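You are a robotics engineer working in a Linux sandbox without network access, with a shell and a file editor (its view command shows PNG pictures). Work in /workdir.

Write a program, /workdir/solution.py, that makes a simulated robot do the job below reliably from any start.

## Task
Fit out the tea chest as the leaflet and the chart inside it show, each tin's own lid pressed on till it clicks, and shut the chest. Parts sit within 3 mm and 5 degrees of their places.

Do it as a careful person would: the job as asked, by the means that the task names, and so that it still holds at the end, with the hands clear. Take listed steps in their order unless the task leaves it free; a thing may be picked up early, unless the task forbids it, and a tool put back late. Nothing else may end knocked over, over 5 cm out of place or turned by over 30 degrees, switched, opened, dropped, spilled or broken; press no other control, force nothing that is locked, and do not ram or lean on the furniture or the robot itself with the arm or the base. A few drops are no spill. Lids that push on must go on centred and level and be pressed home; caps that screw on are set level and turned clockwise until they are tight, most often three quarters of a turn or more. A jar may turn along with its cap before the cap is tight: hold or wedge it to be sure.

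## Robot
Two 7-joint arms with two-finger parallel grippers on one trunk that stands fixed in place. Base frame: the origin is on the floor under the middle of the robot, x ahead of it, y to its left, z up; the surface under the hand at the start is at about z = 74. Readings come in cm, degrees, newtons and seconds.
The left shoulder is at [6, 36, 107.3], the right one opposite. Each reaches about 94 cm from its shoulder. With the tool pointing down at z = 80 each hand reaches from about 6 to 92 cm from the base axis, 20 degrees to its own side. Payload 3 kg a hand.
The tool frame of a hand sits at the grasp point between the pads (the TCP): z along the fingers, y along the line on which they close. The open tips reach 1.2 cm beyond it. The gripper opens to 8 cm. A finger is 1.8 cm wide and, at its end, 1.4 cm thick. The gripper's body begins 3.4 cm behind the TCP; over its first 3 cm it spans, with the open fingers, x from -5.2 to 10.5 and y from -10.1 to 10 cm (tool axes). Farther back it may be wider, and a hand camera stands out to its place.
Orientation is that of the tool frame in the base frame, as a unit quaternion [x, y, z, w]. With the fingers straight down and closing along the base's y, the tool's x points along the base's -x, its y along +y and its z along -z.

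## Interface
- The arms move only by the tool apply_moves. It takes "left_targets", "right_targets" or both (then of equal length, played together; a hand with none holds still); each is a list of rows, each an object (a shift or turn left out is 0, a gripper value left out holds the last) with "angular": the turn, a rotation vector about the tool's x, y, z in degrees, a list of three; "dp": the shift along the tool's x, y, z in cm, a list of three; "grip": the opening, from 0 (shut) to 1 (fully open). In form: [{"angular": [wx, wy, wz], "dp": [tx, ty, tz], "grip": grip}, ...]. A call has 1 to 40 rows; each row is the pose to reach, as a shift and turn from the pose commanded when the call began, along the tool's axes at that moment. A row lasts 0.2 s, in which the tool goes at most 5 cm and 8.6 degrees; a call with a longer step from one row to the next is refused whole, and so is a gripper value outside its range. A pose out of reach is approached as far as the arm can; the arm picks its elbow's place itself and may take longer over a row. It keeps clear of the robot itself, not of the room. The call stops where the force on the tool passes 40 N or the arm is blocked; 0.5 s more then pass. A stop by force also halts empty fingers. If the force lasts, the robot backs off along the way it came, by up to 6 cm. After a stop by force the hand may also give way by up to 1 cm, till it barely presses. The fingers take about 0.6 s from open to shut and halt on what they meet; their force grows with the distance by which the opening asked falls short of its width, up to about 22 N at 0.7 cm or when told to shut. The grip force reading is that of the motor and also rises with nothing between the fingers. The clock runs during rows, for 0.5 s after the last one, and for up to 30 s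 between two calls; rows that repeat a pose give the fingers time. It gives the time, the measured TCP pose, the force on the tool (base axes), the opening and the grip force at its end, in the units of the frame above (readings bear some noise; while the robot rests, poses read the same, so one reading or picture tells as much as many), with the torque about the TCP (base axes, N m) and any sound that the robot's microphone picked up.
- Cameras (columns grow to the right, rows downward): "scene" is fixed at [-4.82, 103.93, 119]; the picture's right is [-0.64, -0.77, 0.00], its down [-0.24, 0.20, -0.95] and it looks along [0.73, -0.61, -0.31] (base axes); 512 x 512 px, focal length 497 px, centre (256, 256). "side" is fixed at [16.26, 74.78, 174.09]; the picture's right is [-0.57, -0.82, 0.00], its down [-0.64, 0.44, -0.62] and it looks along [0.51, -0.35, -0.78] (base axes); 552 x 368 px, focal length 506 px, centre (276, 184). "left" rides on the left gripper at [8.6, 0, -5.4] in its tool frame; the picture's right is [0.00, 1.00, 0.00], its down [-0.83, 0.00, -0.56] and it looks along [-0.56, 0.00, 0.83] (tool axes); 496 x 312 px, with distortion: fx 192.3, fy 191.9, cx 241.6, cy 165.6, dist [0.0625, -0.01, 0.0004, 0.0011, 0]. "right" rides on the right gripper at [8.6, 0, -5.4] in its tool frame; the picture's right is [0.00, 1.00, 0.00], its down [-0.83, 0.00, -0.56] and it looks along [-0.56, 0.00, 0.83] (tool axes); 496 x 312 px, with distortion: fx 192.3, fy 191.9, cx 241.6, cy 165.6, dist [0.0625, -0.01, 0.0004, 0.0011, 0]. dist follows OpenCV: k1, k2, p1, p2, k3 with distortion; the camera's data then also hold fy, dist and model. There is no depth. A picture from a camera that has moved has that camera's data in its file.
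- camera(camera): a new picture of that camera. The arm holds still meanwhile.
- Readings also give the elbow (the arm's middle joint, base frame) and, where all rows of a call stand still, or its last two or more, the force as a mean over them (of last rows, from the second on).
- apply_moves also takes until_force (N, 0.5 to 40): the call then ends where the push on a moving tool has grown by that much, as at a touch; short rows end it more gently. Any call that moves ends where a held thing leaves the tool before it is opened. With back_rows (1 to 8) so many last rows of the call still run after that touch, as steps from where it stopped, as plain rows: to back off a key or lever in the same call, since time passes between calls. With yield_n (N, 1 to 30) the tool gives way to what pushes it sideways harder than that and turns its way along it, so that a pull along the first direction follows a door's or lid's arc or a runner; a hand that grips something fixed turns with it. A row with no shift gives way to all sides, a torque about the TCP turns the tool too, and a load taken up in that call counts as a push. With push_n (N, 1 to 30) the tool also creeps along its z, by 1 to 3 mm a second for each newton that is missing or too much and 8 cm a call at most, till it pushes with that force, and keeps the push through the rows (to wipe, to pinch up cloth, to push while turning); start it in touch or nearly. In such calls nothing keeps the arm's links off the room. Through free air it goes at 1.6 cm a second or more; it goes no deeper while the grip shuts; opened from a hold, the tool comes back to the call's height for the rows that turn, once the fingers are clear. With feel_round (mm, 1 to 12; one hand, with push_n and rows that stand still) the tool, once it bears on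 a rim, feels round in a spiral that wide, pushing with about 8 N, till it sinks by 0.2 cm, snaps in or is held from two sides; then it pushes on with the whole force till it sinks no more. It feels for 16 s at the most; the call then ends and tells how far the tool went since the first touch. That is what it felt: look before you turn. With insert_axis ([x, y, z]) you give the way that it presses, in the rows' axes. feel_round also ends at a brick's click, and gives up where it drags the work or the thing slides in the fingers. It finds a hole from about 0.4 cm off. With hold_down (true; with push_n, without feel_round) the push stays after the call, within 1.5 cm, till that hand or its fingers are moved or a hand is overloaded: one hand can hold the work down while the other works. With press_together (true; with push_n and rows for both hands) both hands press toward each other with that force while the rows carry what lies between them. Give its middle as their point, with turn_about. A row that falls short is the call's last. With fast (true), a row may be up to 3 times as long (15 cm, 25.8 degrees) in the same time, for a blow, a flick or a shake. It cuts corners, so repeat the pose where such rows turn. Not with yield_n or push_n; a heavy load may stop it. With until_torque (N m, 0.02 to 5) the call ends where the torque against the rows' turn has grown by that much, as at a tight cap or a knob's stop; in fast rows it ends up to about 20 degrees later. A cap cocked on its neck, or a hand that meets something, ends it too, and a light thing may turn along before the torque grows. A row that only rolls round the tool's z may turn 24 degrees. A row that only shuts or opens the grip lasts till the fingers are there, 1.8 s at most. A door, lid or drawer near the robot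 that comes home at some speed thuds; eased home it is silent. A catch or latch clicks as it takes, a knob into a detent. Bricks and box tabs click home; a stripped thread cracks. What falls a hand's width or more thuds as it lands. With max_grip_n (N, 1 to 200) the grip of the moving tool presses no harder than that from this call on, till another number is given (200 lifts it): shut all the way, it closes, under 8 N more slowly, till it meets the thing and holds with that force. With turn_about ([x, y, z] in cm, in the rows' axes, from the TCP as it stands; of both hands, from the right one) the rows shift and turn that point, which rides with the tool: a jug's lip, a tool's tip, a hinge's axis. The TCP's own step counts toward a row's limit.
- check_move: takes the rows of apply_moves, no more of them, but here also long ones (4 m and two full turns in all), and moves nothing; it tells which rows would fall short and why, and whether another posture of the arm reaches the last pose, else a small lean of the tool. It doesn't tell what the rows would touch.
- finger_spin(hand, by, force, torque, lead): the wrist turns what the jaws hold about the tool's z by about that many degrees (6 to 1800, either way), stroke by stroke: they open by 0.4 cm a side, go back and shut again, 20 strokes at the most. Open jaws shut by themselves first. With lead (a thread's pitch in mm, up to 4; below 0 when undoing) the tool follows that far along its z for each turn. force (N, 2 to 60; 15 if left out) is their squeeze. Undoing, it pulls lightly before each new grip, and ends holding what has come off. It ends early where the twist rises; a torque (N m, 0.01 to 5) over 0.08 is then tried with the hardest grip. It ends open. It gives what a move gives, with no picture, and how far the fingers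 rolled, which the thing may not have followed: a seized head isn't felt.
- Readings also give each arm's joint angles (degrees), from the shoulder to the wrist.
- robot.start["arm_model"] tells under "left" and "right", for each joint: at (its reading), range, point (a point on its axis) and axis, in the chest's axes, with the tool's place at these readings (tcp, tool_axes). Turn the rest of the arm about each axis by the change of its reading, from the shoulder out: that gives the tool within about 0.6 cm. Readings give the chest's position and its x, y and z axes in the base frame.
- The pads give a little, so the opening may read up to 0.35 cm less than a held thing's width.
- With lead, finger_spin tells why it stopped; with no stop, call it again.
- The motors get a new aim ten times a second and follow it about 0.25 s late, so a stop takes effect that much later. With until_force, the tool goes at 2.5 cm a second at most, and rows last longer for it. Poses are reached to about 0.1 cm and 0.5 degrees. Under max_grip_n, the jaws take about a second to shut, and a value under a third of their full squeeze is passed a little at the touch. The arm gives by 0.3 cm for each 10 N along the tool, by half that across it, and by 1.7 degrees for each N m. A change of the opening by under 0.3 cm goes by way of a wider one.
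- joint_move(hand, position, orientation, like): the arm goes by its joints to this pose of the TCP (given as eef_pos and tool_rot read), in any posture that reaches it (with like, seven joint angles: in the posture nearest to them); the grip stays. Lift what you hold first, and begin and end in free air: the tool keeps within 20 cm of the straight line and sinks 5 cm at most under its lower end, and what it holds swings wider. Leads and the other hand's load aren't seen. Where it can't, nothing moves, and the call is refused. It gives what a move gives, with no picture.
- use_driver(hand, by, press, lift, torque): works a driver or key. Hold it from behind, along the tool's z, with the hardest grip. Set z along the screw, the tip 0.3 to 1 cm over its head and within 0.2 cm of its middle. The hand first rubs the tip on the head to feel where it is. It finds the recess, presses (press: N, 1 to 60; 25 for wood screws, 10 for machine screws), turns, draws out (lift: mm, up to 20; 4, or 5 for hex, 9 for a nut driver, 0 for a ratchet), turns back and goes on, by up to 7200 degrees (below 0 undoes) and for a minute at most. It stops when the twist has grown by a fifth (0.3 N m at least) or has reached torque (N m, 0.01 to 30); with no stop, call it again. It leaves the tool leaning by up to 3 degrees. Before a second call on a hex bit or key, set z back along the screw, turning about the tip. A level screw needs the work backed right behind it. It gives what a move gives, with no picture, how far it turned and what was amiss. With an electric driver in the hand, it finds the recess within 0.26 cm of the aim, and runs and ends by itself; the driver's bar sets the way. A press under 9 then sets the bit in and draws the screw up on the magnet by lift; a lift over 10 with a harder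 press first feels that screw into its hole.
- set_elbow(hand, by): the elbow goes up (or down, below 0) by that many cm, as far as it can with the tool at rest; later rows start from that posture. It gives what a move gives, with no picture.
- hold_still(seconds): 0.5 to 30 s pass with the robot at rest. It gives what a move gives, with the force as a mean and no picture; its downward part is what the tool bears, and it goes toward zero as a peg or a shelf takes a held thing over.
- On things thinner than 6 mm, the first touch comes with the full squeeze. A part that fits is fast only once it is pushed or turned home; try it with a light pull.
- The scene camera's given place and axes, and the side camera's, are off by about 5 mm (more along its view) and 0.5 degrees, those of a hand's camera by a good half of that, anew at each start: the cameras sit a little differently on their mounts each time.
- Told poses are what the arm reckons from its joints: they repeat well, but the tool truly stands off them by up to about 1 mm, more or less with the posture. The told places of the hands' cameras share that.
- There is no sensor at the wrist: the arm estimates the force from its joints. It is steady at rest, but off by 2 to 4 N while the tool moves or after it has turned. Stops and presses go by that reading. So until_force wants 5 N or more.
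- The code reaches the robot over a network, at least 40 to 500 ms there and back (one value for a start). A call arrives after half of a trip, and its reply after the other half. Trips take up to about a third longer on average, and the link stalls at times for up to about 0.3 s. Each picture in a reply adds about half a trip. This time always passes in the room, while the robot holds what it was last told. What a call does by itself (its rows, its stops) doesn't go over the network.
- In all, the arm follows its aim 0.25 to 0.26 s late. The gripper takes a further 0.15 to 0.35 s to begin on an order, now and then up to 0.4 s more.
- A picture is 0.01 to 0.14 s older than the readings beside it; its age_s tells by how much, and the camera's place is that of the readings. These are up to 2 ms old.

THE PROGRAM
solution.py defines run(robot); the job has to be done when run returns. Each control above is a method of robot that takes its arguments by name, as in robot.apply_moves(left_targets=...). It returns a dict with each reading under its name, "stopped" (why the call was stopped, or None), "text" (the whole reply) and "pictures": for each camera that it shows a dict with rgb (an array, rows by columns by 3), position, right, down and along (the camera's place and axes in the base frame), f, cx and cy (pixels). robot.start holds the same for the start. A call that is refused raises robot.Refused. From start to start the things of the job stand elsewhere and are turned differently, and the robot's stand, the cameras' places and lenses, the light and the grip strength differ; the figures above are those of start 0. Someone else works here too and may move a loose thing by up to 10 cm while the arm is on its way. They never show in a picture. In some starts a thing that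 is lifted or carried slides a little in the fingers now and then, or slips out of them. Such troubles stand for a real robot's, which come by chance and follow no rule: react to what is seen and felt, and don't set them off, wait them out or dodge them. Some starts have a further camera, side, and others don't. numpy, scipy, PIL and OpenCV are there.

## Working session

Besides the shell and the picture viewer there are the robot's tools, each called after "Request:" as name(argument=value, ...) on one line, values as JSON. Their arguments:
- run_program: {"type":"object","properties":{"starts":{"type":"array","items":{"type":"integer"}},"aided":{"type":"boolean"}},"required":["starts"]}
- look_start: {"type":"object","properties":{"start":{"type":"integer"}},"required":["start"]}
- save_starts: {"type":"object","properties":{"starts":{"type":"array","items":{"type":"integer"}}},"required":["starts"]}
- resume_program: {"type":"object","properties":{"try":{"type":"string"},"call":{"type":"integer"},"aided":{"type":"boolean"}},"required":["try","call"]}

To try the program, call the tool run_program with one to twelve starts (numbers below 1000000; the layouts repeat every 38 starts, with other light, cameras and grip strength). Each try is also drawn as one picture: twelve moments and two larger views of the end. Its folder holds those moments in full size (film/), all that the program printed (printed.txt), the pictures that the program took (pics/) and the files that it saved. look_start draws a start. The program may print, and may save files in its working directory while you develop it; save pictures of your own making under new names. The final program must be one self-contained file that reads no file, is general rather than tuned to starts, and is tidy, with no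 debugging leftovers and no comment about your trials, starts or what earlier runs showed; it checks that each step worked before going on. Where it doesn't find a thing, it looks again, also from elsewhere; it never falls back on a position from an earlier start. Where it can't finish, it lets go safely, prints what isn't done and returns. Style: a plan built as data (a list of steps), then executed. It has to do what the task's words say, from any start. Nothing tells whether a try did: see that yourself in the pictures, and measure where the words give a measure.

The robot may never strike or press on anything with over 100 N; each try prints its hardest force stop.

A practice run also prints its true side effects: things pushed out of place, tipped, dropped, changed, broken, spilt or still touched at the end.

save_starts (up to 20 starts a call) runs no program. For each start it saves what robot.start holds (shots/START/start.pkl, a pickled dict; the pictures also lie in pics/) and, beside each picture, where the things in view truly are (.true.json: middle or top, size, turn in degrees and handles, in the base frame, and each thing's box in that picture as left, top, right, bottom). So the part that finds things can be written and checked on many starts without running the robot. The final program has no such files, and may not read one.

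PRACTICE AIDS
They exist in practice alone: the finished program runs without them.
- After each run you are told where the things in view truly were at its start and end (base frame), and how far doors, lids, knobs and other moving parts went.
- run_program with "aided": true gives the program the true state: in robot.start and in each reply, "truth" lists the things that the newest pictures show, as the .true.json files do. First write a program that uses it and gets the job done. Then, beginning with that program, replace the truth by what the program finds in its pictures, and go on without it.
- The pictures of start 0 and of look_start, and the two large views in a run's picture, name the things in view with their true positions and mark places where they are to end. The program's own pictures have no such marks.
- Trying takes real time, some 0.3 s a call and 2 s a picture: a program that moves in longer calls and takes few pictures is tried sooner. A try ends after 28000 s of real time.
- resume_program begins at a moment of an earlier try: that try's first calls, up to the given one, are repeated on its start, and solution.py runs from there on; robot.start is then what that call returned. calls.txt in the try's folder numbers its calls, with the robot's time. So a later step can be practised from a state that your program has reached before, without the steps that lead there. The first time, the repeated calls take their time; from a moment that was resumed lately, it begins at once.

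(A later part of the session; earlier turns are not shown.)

```bash
cd /workdir && cat src/p6_job.py src/p9_plan.py
```

```text
# ------------------------------------------------------------------ the steps

ENTRY = RIM - FLOOR
LID_SEAT = 5.2      # height of a lid's lower edge on its tin
HOVER = 3.5
CENTRED = 0.17
REACH_KEPT = 2.0


def cell_place(row, column):
    return Pose(((0.5 - row) * CELL, (1.5 - column) * CELL, FLOOR))


def plate_grip(plate):
    return tool((0, plate.offset, plate.height - 0.5), -90, 15)


class Job(Bench):

    def look_round(self):
        self.left.mount = Pose()
        views = self.find_chest()
        chart = self.read_chart(self.calibrate(views))
        views += self.sweep(LOW_SURVEY)
        self.find_tray(views)
        self.take_stock(views)
        self.chart = chart

    def stand_back(self, empty_handed):
        """Gets both hands clear. With empty_handed, what is held is put back where it was taken."""
        if self.load and not self.holding():
            self.load.pose, self.load = self.load.pose if self.load.fitted else None, None
        if self.load and self.load.fitted:
            self.let_go(self.left.opening + 0.8)
        if self.chest:
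            self.get_clear()
        self.park_right()
        if self.load and empty_handed:
            self.put_back()

    def recover(self, afresh):
        self.stand_back(afresh)
        if self.chart:
            self.survey()

    def wind_up(self):
        """Leaves unfinished work with empty hands, and the tray where it was."""
        self.stand_back(True)
        if self.tray and np.linalg.norm(self.tray.p - self.tray_home.p) > 3:
            self.return_tray()

    def draw_chest(self):
        """Where the chest stands at the end of the arm's reach, draws it a little nearer by its front wall."""
        hand, grip = self.left, tool((-(CHEST_HALF[0] + LINER_HALF[0]) / 2, 0, RIM - 0.4), -90, 15)
        if hand.spare_reach(self.chest * Pose(Z * FLOOR) * plate_grip(LONG)) > 4:
            return
        self.check_chest(self.look_from([(self.chest * grip).moved(Z * HOVER)], 3.5))
        self.go(self.chest * grip, step=0.5, until_force=GUARD)
        hand.grip(0)
        drawn = self.chest * Pose(X * -4.5)
        hand.move(drawn * grip, step=0.5)
        hand.grip(3.5)
        self.follow_chest(drawn)
        self.check_chest(self.look_from([self.chest * CHEST_LOOKS[1]]))

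    # ---- the tray

    def slide_tray(self, goal):
        """The right hand takes the tray by the rails of its nearest holder."""
        grip = Pose((*HOLDERS["first short divider"], 0)) * tool((0, -2.6, TRAY_TOP + 1.6), 90, 8)
        hand, start = self.right, self.tray * grip
        self.travel(self.chest * tool((-10, 4, 18), -40, 10), opening=8)
        if hand.move(start.moved(Z * 16), start.moved(Z * 3.6), opening=3.3):
            hand.settle(start.moved(Z * 3.2))
            if hand.move(start, step=0.5, until_force=GUARD):
                hand.grip(0)
                if abs(hand.opening - RAILS_WIDTH) < 0.4:
                    hand.move(hand.pose.moved(Z * 0.03), goal * grip, step=0.8)
                    self.follow_tray(Pose.flat(*(hand.pose * grip.inverse()).p[:2], self.table, goal.yaw))
                hand.grip(3.3)
        hand.move(hand.pose.moved(Z * 4), hand.pose.moved(Z * 16), PARKED)
        view = self.look_from([self.tray * tool((-5, y, z), -25, 0) for y, z in ((6, 20), (2, 20), (6, 26))])
        found = fit([view], lambda eye: tray_outline(()), self.tray, (1, 1, 0, 0, 0, 3), (10, 6, 3, 2))
        self.follow_tray(found.pose)
        if found.support < 0.5 or np.linalg.norm(self.tray.p - goal.p) > 1.5:
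            raise Setback("the tray is not where it should be")

    def draw_tray(self):
        """Draws it just so far that the left hand reaches each divider and keeps clear of the chest."""
        plates = [thing for thing in self.things.values() if isinstance(thing.shape, Plate)]
        grips = [plate.pose * plate_grip(plate.shape) for plate in plates if not plate.fitted]
        loose = [thing for thing in self.things.values() if not thing.fitted]

        def merit(place):
            poses = [grip.moved(place.p - self.tray.p + Z * z) for grip in grips for z in (0, 4, 8)]
            return (min(*map(self.left.spare_reach, poses[::3]), self.room(poses, 2.8, loose) - 0.5, 1.2)
                    - 0.01 * np.linalg.norm(place.p - self.tray_home.p))

        self.slide_tray(max((self.tray_home.moved((-x, -y, 0)) for x in range(6, 16) for y in range(8)), key=merit))

    def return_tray(self):
        self.slide_tray(self.tray_home)

    # ---- picking up and putting down

    def pick(self, thing, grip, lift=2.0):
        """Goes down from over the grip, shuts and lifts."""
        hand, opening = self.left, self.left.opening
        self.go(grip, step=0.5, until_force=GUARD)
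        hand.grip(0)
        held = hand.pose.inverse() * thing.pose
        self.load, self.in_hand = thing, held.moved(-Y * held(Z * thing.shape.height)[1])
        self.taken_from = self.held()
        if not self.holding():
            self.let_go(opening)
            raise Setback(f"the fingers missed the {thing.name}")
        self.go(hand.pose.moved(Z * lift), step=0.7)

    def put_back(self):
        """Sets the load down where it was taken, feeling from side to side for a holder."""
        hand, goal = self.left, self.taken_from * self.in_hand.inverse()
        self.travel(goal.moved(Z * 3))
        hand.settle(goal.moved(Z * 2))
        feeling = [goal.moved(Z * z + goal.R[:, 1] * 0.2 * (-1) ** k) for k, z in enumerate(np.arange(1.5, 0.6, -0.15))]
        hand.move(*feeling, goal.moved(Z * 0.5), goal.moved(Z * -0.3), step=0.15, until_force=GUARD + 3)
        self.let_go(hand.opening + 1.6)
        self.go(hand.pose.moved(Z * 3), step=1.2)

    def bring(self, place, shift=0):
        """The pose of the hand that holds its load at a place in the chest, or so far from it."""
        return self.chest * place.moved(shift) * self.in_hand.inverse()

    def height_over(self, place):
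        return self.held().p[2] - self.table - place.p[2]

    def check_load(self, views):
        """Finds how the load sits in the fingers. Gives the angle by which it has swung between them."""
        held, shape, hand = self.in_hand, self.load.shape, self.left

        def outline(eye):
            return placed(shape.outline(held.inverse()(eye)), held)

        guesses = [hand.pose.nudged((0, 0, slid, 0, swung, 0)) for slid in (0, 0.5) for swung in (0, -4, 4, -9, 9)]
        best = max((fit(views, outline, guess, (0.3, 0.05, 0.3, 0.7, 3, 0.7), (5, 3, 2)) for guess in guesses),
                   key=lambda found: found.count)
        found = fit(views, outline, best.pose, (0.3, 0.05, 0.3, 0.7, 3, 0.7), (2, 1.5))
        if found.support < 0.45:
            raise Setback(f"the {self.load.name} is not to be seen in the fingers")
        change = hand.pose.inverse() * found.pose
        _say("   in hand", _r(change.p), _r(change.spin(), 1), round(found.support, 2), found.count)
        trust = 1 if len(views) > 1 or np.linalg.norm(change.p) > 0.4 or np.linalg.norm(change.spin()) > 2.5 else 0.5
        self.in_hand = Pose().nudged(trust * np.r_[change.p, change.spin()]) * held
        return change.spin()[1]

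    def let_go(self, opening):
        self.load.pose, self.load = self.held(), None
        self.left.grip(opening)

    # ---- the dividers

    def take_divider(self, thing):
        plate = thing.shape

        def outline(eye):
            return plate.outline(eye, RAIL_HEIGHT + 0.2)

        views = [self.look_from([thing.pose * tool((-4, y, z), -40, 10) for y, z in ((4, 12), (1, 12), (4, 18))])]
        thing.pose = fit(views, outline, thing.pose, (0.2, 0.6, 0, 0, 0, 1), (6, 4, 2, 1.5)).pose
        views.append(self.look_from([(thing.pose * plate_grip(plate)).moved(Z * HOVER)], 2.8))
        found = fit(views, outline, thing.pose, (0.2, 0.3, 0, 0, 0, 1), (4, 2, 1.5))
        if found.support < 0.5:
            raise Setback(f"the {thing.name} is not where it was")
        thing.pose = found.pose
        self.go((thing.pose * plate_grip(plate)).moved(Z * 2.4), step=1.2)
        self.pick(thing, thing.pose * plate_grip(plate))

    def watch_divider(self):
        """Both cameras find the chest and the divider. Gives the angle by which that has swung."""
        views = [self.left.look(), self.right.look()]
        self.check_chest(views[0])
        fit([self.unobscured(views[1])], self.outline, self.chest, (0,) * 6, (10, 6, 4, 2, 1.5), calibrate=True)
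        return self.check_load(views)

    def start_divider(self, place, feel):
        """The near corner goes into its groove and up to the groove's end; then the far one is lowered.
        Each feels so far to either side for its groove. Tells whether both are in."""
        hand, length = self.left, self.load.shape.length
        corner = Pose(Y * length / 2)

        def slanted(ahead, height, rise, near=0.0, far=0.0):
            slant = turn(Z, np.degrees((far - near) / length)) @ turn(X, -np.degrees(rise / length))
            return self.bring(place * corner * Pose((near, ahead, ENTRY + height), slant) * corner.inverse())

        self.watch_divider()
        self.go(slanted(-0.15, 0.3, 1.1), step=0.7)
        hand.settle(slanted(-0.15, 0.3, 1.1))
        hand.move(slanted(-0.15, -0.2, 1.1), slanted(-0.15, -0.3, 1.1, near=feel), slanted(-0.15, -0.4, 1.1, near=-feel),
                  slanted(-0.15, -0.5, 1.1), slanted(0.2, -0.55, 1.1), slanted(0.2, -0.6, 1.1), slanted(0.2, -0.65, 0.45),
                  slanted(0.2, -0.65, 0.3, far=feel), slanted(0.2, -0.65, 0.15, far=-feel), slanted(0.2, -0.7, 0),
                  slanted(0.1, -1.1, 0), step=0.15, until_force=14)
        swung = self.watch_divider()
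        return abs(np.radians(swung)) * length < 0.7 and self.height_over(place) < ENTRY - 0.6

    def fit_divider(self, name, watch):
        thing, place, hand = self.things[name], GROOVES[name], self.left
        if thing.fitted:
            return
        if not self.load:
            self.take_divider(thing)
        self.travel(self.bring(place.moved((-1, 0, ENTRY + 0.9))))
        self.right.move((self.chest * watch).moved((-4, -15, 3)), self.chest * watch,
                        opening=0 if thing.shape is LONG else 8)
        for feel in (0, 0.2, 0.3):
            if self.start_divider(place, feel):
                break
            _say("   note missed")
            self.go(hand.pose.moved(Z * 2), step=0.7)
        else:
            raise Setback(f"the {name} missed its grooves")
        hand.move(hand.pose.moved(Z * -(self.height_over(place) + 0.8)), step=0.25, until_force=18)
        if self.height_over(place) > 0.25:
            raise Setback(f"the {name} stuck in its grooves")
        self.let_go(2.2)
        thing.pose, thing.fitted = self.chest * place, True
        self.go(hand.pose.moved(Z * 2.5), hand.pose.moved(Z * 5 - self.chest.R[:, 0] * 2), step=1.5)
        self.park_right()

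    # ---- tins, jar, infuser and lids

    def spot(self, view, thing):
        """Follows a turned thing by a close view."""
        found = self.stand([view], thing, thing.pose)
        costs = {other: mismatch([view], found.pose, other) for other in self.peers(thing)}
        if found.support < 0.5 or costs[thing] > min(costs.values()) + 0.1:
            raise Setback(f"the {thing.name} is not where it was")
        thing.pose = found.pose

    def find_label(self, thing):
        """Looks at a thing from several sides, till two views agree on how it is turned."""
        yaws, front = [], Pose.flat(*thing.pose.p)
        for side in (-40, 40, -70, 70, -15, 15, -100, 100):
            poses = [front * tool((0, 0, thing.shape.height + HOVER + up), side, 12) for up in (0, 3)]
            if max(map(self.fitness, poses)) < 0.7:
                continue
            view = self.look_from(poses)
            self.spot(view, thing)
            yaw = label_yaw(view, thing)
            _say("   label", yaw)
            if yaw is not None:
                agreeing = [other for other in yaws if abs(other - yaw) < 3.5]
                yaws.append(yaw)
                if agreeing:
                    yaws = [yaw, *agreeing]
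                    break
        if not yaws:
            raise Setback(f"the label of the {thing.name} is not to be seen")
        thing.pose = Pose.flat(*thing.pose.p, np.median(yaws))

    def check_label(self, view):
        """Follows a load that has turned between the fingers."""
        turned, likeness = label_turn(self.load.shape, self.sighting, (view, self.held()))
        _say("   held label", turned, likeness)
        if likeness < 0.5 or abs(turned) > 15:
            raise Setback(f"the {self.load.name} has turned in the fingers")
        if abs(turned) > 1:
            self.in_hand = self.in_hand * Pose.flat(0, 0, 0, turned)

    def choose_grip(self, thing, place, way):
        """The grip, in the thing's frame, that leaves the most room at both ends."""
        shape = thing.shape
        depth = -0.25 if shape is LID else min(shape.height + FLOOR - RIM - 1.55, 0.6)

        def room(poses, opening):
            return min(self.room(poses, 2 * shape.radius + opening, but=(thing, *([CHEST_BOX] if opening < 1 else []))),
                       *(self.left.spare_reach(pose) for pose in poses))

        def taking(grip):
            return room([thing.pose * grip], 1.6)

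        def putting(grip):
            return room([self.chest * place.moved(shift) * grip for shift in way], 0.7)

        def merit(grip):
            rooms = [putting(grip), *([taking(grip)] if thing.label else [])]
            return min(*rooms, 0.8) + 0.02 * min(rooms) - 0.002 * abs(grip.tilt - 168)

        grip = max((tool(Z * (shape.height - depth), yaw, pitch) for yaw in range(-55, 56, 5) for pitch in (8, 12, 16)),
                   key=merit)
        if not thing.label:
            headings = sorted(range(-90, 91, 10), key=lambda heading: abs(heading + 10))
            thing.pose = Pose.flat(*thing.pose.p, 0)
            yaw = max((heading - grip.heading for heading in headings),
                      key=lambda yaw: min(taking(Pose.flat(0, 0, 0, yaw) * grip), 0.8 if shape is not LID else 0.2))
            thing.pose = Pose.flat(*thing.pose.p, yaw)
        _say("   grip", grip.heading, 180 - grip.tilt, taking(grip), putting(grip))
        return grip

    def take_round(self, thing, place, way):
        if thing.pose is None:
            raise Setback(f"the {thing.name} is not to be seen")
        if thing.label:
            self.find_label(thing)
        grip = self.choose_grip(thing, place, way)
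        view = self.look_from([(thing.pose * grip).moved(Z * HOVER)], 2 * thing.shape.radius + 1.6)
        self.spot(view, thing)
        self.sighting = view, thing.pose
        self.go((thing.pose * grip).moved(Z * 2.4), step=1.2)
        self.pick(thing, thing.pose * grip)

    def set_down(self, place):
        """Lowers the load, which is in its cell already, to the floor and lets go."""
        self.left.settle(self.bring(place, Z * 0.25))
        self.left.move(self.bring(place, Z * -0.4), step=0.15, until_force=5)
        thing = self.load
        self.let_go(2 * thing.shape.radius + 0.7)
        thing.pose, thing.fitted = Pose.flat(*thing.pose.p, thing.pose.yaw), True
        _probe(self, thing)
        self.go(self.left.pose.moved(Z * 2.0), step=0.5)

    def centre(self, thing, place):
        """Looks where a thing stands in its cell, and shifts it till it is in the middle."""
        grip, hidden = self.in_hand.inverse(), 0 if thing.shape is LID else ENTRY
        for shifts_left in (2, 1, 0):
            view = self.look_from([self.bring(place, (-2, 0, 4.5))], 2 * thing.shape.radius + 0.7)
            self.check_chest(view)
            thing.pose.p[2] = self.table + place.p[2]
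            guesses = [thing.pose, *(thing.pose.moved(turn(Z, yaw) @ X * 0.35) for yaw in range(0, 360, 60))]
            found = max((fit([view], lambda eye: thing.shape.outline(eye, hidden), guess, (0.3, 0.3, 0, 0, 0, 0),
                             (4, 3, 2, 1.5)) for guess in guesses), key=lambda found: found.count)
            if found.support < 0.4:
                raise Setback(f"the {thing.name} does not stand where it was put")
            thing.pose = found.pose
            off = (self.chest * place).inverse()(thing.pose.p)[:2]
            _say("   off", thing.name, _r(off))
            if np.linalg.norm(off) < CENTRED or not shifts_left:
                break
            self.go((thing.pose * grip).moved(Z * 2.2), step=1.2)
            self.pick(thing, thing.pose * grip, 0.25)
            self.set_down(place)
            raise Setback(f"the {thing.name} is not in the middle of its cell")

    def insert(self, thing, place):
        way = [(-3, 0, CARRY - FLOOR), Z * (ENTRY + 0.6), Z * 2, Z * 0]
        if not self.load:
            self.take_round(thing, place, way)
        view = self.look_from([self.bring(place, way[0])])
        self.check_chest(view)
        self.check_load([view])
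        if thing.label:
            self.check_label(view)
        self.go(self.bring(place, way[1]), step=1.2)
        self.left.move(self.bring(place, Z * 0.3), step=0.5, until_force=GUARD)
        if self.height_over(place) > 0.6:
            raise Setback(f"the {thing.name} missed its cell")
        self.set_down(place)

    def fit_item(self, cell):
        thing, place = self.chart[cell], cell_place(*cell)
        if not thing.fitted:
            self.insert(thing, place)
        self.centre(thing, place)

    def press_on(self, lid, tin, home):
        hand, way = self.left, [(-2.5, 0, 6), Z * 1.6, Z * 0]
        if not self.load:
            self.take_round(lid, home, way)
        view = self.look_from([self.bring(home, way[0])])
        self.check_chest(view)
        self.check_load([view])
        tin.pose = fit([view.without(self.held()(LID.points()))], lambda eye: TIN.outline(eye, ENTRY), tin.pose,
                       (0.2, 0.2, 0, 0, 0, 0), (3, 2, 1.5)).pose
        off = self.chest.inverse()(tin.pose.p + Z * LID_SEAT) - home.p
        place = home.moved(off * (1 - 0.08 / max(np.linalg.norm(off), 0.08)))
        self.go(self.bring(place, way[1]), step=1.2)
        hand.settle(self.bring(place, way[1]))
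        for force in (GUARD, 20):
            hand.move(self.bring(place, Z * -0.8), step=0.2, until_force=force)
            if "snap" in hand.heard or "click" in hand.heard:
                break
        else:
            raise Setback(f"the {lid.name} did not click")
        seated = Pose((*self.held().p[:2], self.table + home.p[2]), self.chest.R)
        lid.fitted, self.in_hand = True, hand.pose.inverse() * seated
        self.go(hand.pose.moved(Z * 0.3), step=0.3)
        self.set_down(home)

    def fit_lid(self, tea):
        tin, lid = self.things[f"{tea} tin"], self.things[f"{tea} lid"]
        home = cell_place(*next(cell for cell, thing in self.chart.items() if thing is tin)).moved(Z * LID_SEAT)
        if not lid.fitted:
            self.press_on(lid, tin, home)
        self.centre(lid, home)
        tin.pose = lid.pose.moved(Z * -LID_SEAT)

    # ---- the cover

    def find_cover(self):
        """Sees how far the cover stands open."""
        views = self.sweep([self.chest * tool((-12, y, 17), -3 * y, 22) for y in (8, -8)])
        fits = [fit(views, cover_outline, self.chest * cover_frame(angle), (0.2, 0.2, 0, 0, 2, 0))
                for angle in range(0, 110, 3)]
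        best = max(fits, key=lambda found: found.support)
        self.angle = (self.chest.inverse() * best.pose).spin()[1]
        _say("   cover", self.angle, best.support)

    def shut_chest(self):
        """Takes the cover by its knob and eases it home. The knob creeps towards the fingertips on the way."""
        hand = self.left

        def grip(angle):
            knob = cover_frame(angle)(KNOB - (0.45, 0, 0.5))
            poses = [self.chest * tool(knob, 0, pitch)
                     for pitch in np.linspace(np.interp(angle, (0, COVER_OPEN), (40, 20)), 40, 21)]
            return max(poses, key=lambda pose: min(hand.spare_reach(pose), REACH_KEPT))

        self.check_chest(self.look_from([self.chest * tool((-3, 0, 19), 0, 10)], 4))
        self.travel(grip(self.angle).moved(Z * 3))
        self.go(grip(self.angle), step=0.5, until_force=GUARD)
        hand.grip(0)
        if abs(hand.opening - KNOB_WIDTH) < 0.5 and hand.move(*map(grip, np.arange(self.angle, 8, -2.5))):
            for angles in np.arange(8, -2, -0.25).reshape(-1, 5):
                if hand.force[2] > GUARD or not hand.move(*map(grip, angles)):
                    break
        hand.grip(4)
        self.go(hand.pose.nudged((0, 0, -5, 0, 0, 0)), step=1.5)
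        self.angle = 0
        self.find_cover()
        if self.angle > 1.5:
            raise Setback("the cover is not down")
TRIES = 4
PLAN = [
    ("find the chest and the parts, and read the chart", Job.look_round, ()),
    ("have the chest within reach", Job.draw_chest, ()),
    ("draw the tray of dividers within reach", Job.draw_tray, ()),
    ("fit the long divider", Job.fit_divider, ("long divider", tool((-15, -6, 11), 15, 28))),
    *((f"fit the {name}", Job.fit_divider, (name, tool((-7, place.p[1] - 17, 11), 65, 28)))
      for name, place in GROOVES.items() if "short" in name),
    ("push the tray back", Job.return_tray, ()),
    *((f"fill cell {column + 1} of the {('back', 'front')[row]} row", Job.fit_item, ((row, column),))
      for row, column in CHART_DISCS),
    *((f"press the {tea} lid on", Job.fit_lid, (tea,)) for tea in TEAS),
    ("shut the chest", Job.shut_chest, ()),
]


def run(robot):
    job = Job(robot)
    for done, (task, step, arguments) in enumerate(PLAN):
        for attempt in range(TRIES):
            try:
                if attempt:
                    job.recover(afresh=attempt > 1)
                step(job, *arguments)
                break
            except Setback as trouble:
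                print(f"Trying to {task}: {trouble}.")
        else:
            print("Not done:", "; ".join(task for task, _, _ in PLAN[done:]))
            try:
                job.wind_up()
            except Setback as trouble:
                print(f"Trying to wind up: {trouble}.")
            return
    print("The tea chest is fitted out and shut.")
```

```bash
cd /workdir && python rs.py 023; ls runs | tail -8; cat mk.py sf.py ed.py rl.py
```

```text
##### runs/023_start13
  4  78 l fit_divider n17 {'until_force': 18} p[69.9, 33.7, 78.5] c[-1.89, 6.22, 4.51] h-23 F[-5.2, -0.9, 15.4] w0.56 
  17 329 l press_on<fit_lid n9 {'until_force': 20} p[73.3, 28.8, 81.8] c[3.08, 3.08, 7.77] h22 F[-0.1, 1.1, 11.3] w5.08 ['heard: snap']
  22 423 l shut_chest n5 p[61.5, 30.4, 82.0] c[-8.43, -0.01, 7.94] h-23 F[-7.4, 3.3, 12.4] w1.52 
  22  cover 0.19748081216976754 0.7755102040816326
  off gret:[.02,-.1] redt:[.01,.04] yelt:[-.03,-.08] inf[:[.07,.09] blut:[.03,.07] whit:[.06,.03] purt:[.08,.01] honj:[.0,-.06] grel:[-.03,-.09] redl:[-.05,-.14] yell:[-.06,-.03] blul:[.02,-.08] whil:[-.07,-.05] purl:[-.02,-.12]
  least support search_chest=0.14@0 calibrate=0.83@0 check_chest=0.73@0 slide_tray=0.78@2 take_divider=0.58@3 watch_divider=0.72@3 check_load=0.69@17 stand=0.53@16 centre=0.51@14 press_on=0.75@20
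##### runs/023_start37
  3  59 l fit_divider n17 {'until_force': 18} p[76.5, 31.2, 78.4] c[0.09, 1.77, 4.44] h-93 F[-4.4, -2.0, 14.1] w0.53 
  4  80 l fit_divider n17 {'until_force': 18} p[74.7, 35.7, 78.4] c[-1.99, 6.13, 4.43] h-3 F[-5.2, -1.2, 13.6] w0.53 
  6 112 l travel<fit_divider n14 p[69.0, 9.0, 86.1] c[-6.2, -20.79, 12.08] h-48 F[-1.1, 0.7, -1.8] w0.0 stopped in row 9 (left hand): the held thing left the tool; the commanded pose is now the measured one 
  6 !!! setback the first short divider has left the hand
  6 !!! setback the first short divider is not where it was
  6 !!! setback the first short divider is not where it was
  6 !!! setback the first short divider is not where it was
  off 
  least support search_chest=0.12@0 calibrate=0.86@0 check_chest=0.65@0 slide_tray=0.81@2 take_divider=0.05@6 watch_divider=0.78@5 check_load=0.71@4 survey=0.96@6
##### runs/023_start6
  4  79 l fit_divider n17 {'until_force': 18} p[66.4, 34.4, 78.5] c[-2.03, 6.16, 4.54] h11 F[-5.9, -0.2, 14.5] w0.53 
  6    in hand [-0.12, -0.0, 0.27] [-0.1, 0.3, -0.0] 0.69 82
  6 121 l fit_divider n17 {'until_force': 18} p[68.7, 22.1, 78.6] c[-2.22, -6.28, 4.58] h12 F[-4.4, 1.2, 14.5] w0.53 
  14    in hand [-0.05, 0.06, 0.05] [-0.6, 2.2, 0.1] 0.82 66
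  22 420 l shut_chest n5 p[61.4, 27.0, 82.0] c[-8.41, -0.03, 8.02] h11 F[-4.3, -1.5, 16.2] w1.5 
  22  cover 0.2483166801463986 0.8648648648648649
  off gret:[-.03,.12] redt:[-.0,-.12] yelt:[.06,-.0] inf[:[-.01,.07] blut:[.15,.06] whit:[.02,-.02] purt:[.04,.04] honj:[.07,.01] grel:[-.04,.04] redl:[.0,-.02] yell:[-.01,.07] blul:[.07,-.02] whil:[-.1,.11] purl:[.08,.05]
  least support search_chest=0.19@0 calibrate=0.81@0 check_chest=0.65@8 slide_tray=0.8@2 take_divider=0.82@3 watch_divider=0.69@5 check_load=0.59@6 stand=0.7@8 centre=0.51@10 press_on=0.73@20
##### runs/023_start9
  5 102 l fit_divider n17 {'until_force': 18} p[71.6, 29.6, 78.5] c[-1.96, -0.02, 4.48] h11 F[-5.2, 2.0, 14.7] w0.56 
  6 124 l fit_divider n17 {'until_force': 18} p[72.7, 23.6, 78.5] c[-1.95, -6.22, 4.48] h11 F[-3.2, 2.6, 14.5] w0.56 
  18    in hand [-0.08, -0.01, 0.53] [0.1, 4.6, -0.0] 0.55 22
  19 !!! setback the blue lid did not click
  19 !!! setback the blue lid is not to be seen in the fingers
  19 !!! setback the blue lid did not click
  21    in hand [-0.07, -0.04, 0.09] [0.3, -2.3, -0.1] 0.76 29
  21 !!! setback the purple lid did not click
  21 !!! setback the purple lid is not to be seen in the fingers
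  21    in hand [0.07, -0.01, -0.08] [0.1, -3.4, -0.0] 0.47 18
  21 !!! setback the purple lid did not click
  22  cover 0.5188095121199628 0.8513513513513513
  off gret:[-.01,-.03] redt:[.05,.07] yelt:[.06,-.03] inf[:[.01,-.02] blut:[-.04,-.06] whit:[.08,-.04] purt:[.16,.05] honj:[-.02,-.11] grel:[.19,-.11] grel:[.08,-.06] redl:[.04,-.04] yell:[-.11,.12] blul:[-.04,-.17] blul:[.0,-.05] whil:[-.2,-.34] whil:[.02,.05] purl:[.06,-.19] purl:[.09,-.03]
  least support search_chest=0.17@0 calibrate=0.82@0 check_chest=0.6@8 slide_tray=0.81@2 take_divider=0.75@3 watch_divider=0.62@6 check_load=0.4@21 stand=0.74@12 centre=0.5@10 press_on=0.45@21 survey=0.75@21
021_start23
021_start37
022_start13
022_start37
023_start13
023_start37
023_start6
023_start9
# mk.py [final] [resume=TRY:STEP] [stop=STEP] [tail=FILE]
import glob,sys,pickle
o=dict(a.split('=') if '=' in a else (a,1) for a in sys.argv[1:])
s='\n\n'.join(open(f).read() for f in sorted(glob.glob('/workdir/src/p*.py')))
if 'final' not in o:
    r=None
    if 'resume' in o:
        t,i=o['resume'].split(':'); st=pickle.load(open(glob.glob(f'/workdir/runs/{t}/**/states.pkl',recursive=True)[0],'rb'))[int(i)]
        r=(int(i),pickle.dumps(st)); print('resume at call',st['call'])
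    if 'tail' in o: s+='\n\n'+open(o['tail']).read()
    s+=f"\n\n_RESUME={r!r}\n_STOP={o.get('stop')}\n"+open('/workdir/tracing.py').read()
open('/workdir/solution.py','w').write(s); compile(s,'s','exec')
# sf.py run scale cols item... ; item = fN (a fit) or N (a picture)
from dev import *
import pickle
run='runs/'+sys.argv[1]; s=float(sys.argv[2]); cols=int(sys.argv[3]); F=pickle.load(open(run+'/fits.pkl','rb')); ims=[]
fs=sorted(f for f in glob.glob(run+'/pics/*.png') if not os.path.basename(f).startswith('000'))
nums=[int(l.split()[0]) for l in open(run+'/log.txt') if l.split()[2:3]==['look']]
name=dict(zip(nums,fs[-len(nums):]))
for a in sys.argv[4:]:
    if a[0]=='f':
        k,*sel=a[1:].split(':')
        for i,(n,side,op,m,E) in enumerate(F[int(k)]):
            if sel and str(i) not in sel: continue
            v=load(name[n],FakeHand(m),op); v.name=f'{a} {n}'; ims.append(draw(v,E.astype(float),s,1.5))
    else:
        v=load(name[int(a)],FakeHand()); v.name=a; ims.append(draw(v,None,s))
sheet(ims,cols)
def sub(p,a,b,end=None):
    p=p if '/' in p or p.endswith('.py') else __import__('glob').glob(f'/workdir/src/{p}_*.py')[0]
    s=open(p).read()
    if end is None:
        assert s.count(a)==1,(p,a,s.count(a)); s=s.replace(a,b)
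    else:
        i=s.index(a); j=s.index(end,i) if end else len(s); s=s[:i]+b+s[j:]
    open(p,'w').write(s)
from dev import *
import pickle,re
class Run:
    def __init__(s,name):
        d=s.d='runs/'+name; s.F=pickle.load(open(d+'/fits.pkl','rb')); s.S=pickle.load(open(d+'/states.pkl','rb'))
        fs=sorted(f for f in glob.glob(d+'/pics/*.png') if not os.path.basename(f).startswith('000'))
        s.L=open(d+'/log.txt').read().split('\n')
        nums=[int(l.split()[0]) for l in s.L if l.split()[2:3]==['look']]
        s.name=dict(zip(nums,fs[-len(nums):]))
    def views(s,k,hand=None):
        hs={}; out=[]
        for n,side,op,m,E in s.F[k]:
            h=hs.setdefault(side,hand or FakeHand(m)); v=load(s.name[n],h,op); v.name=str(n); v.number=n; out.append(v)
        return out
    def fits(s,pat): return [int(re.search(r'fit#(\d+)',l).group(1)) for l in s.L if 'fit#' in l and re.search(pat,l)]
    def pose(s,k):
        m=re.search(r'-> \[(.*?)\] (\S+)',[l for l in s.L if f'fit#{k} ' in l][0]); return Pose.flat(*eval(m.group(1)),float(m.group(2)))
    def chest(s,i): return Pose(s.S[i]['chest'][0],np.array(s.S[i]['chest'][1]))
```

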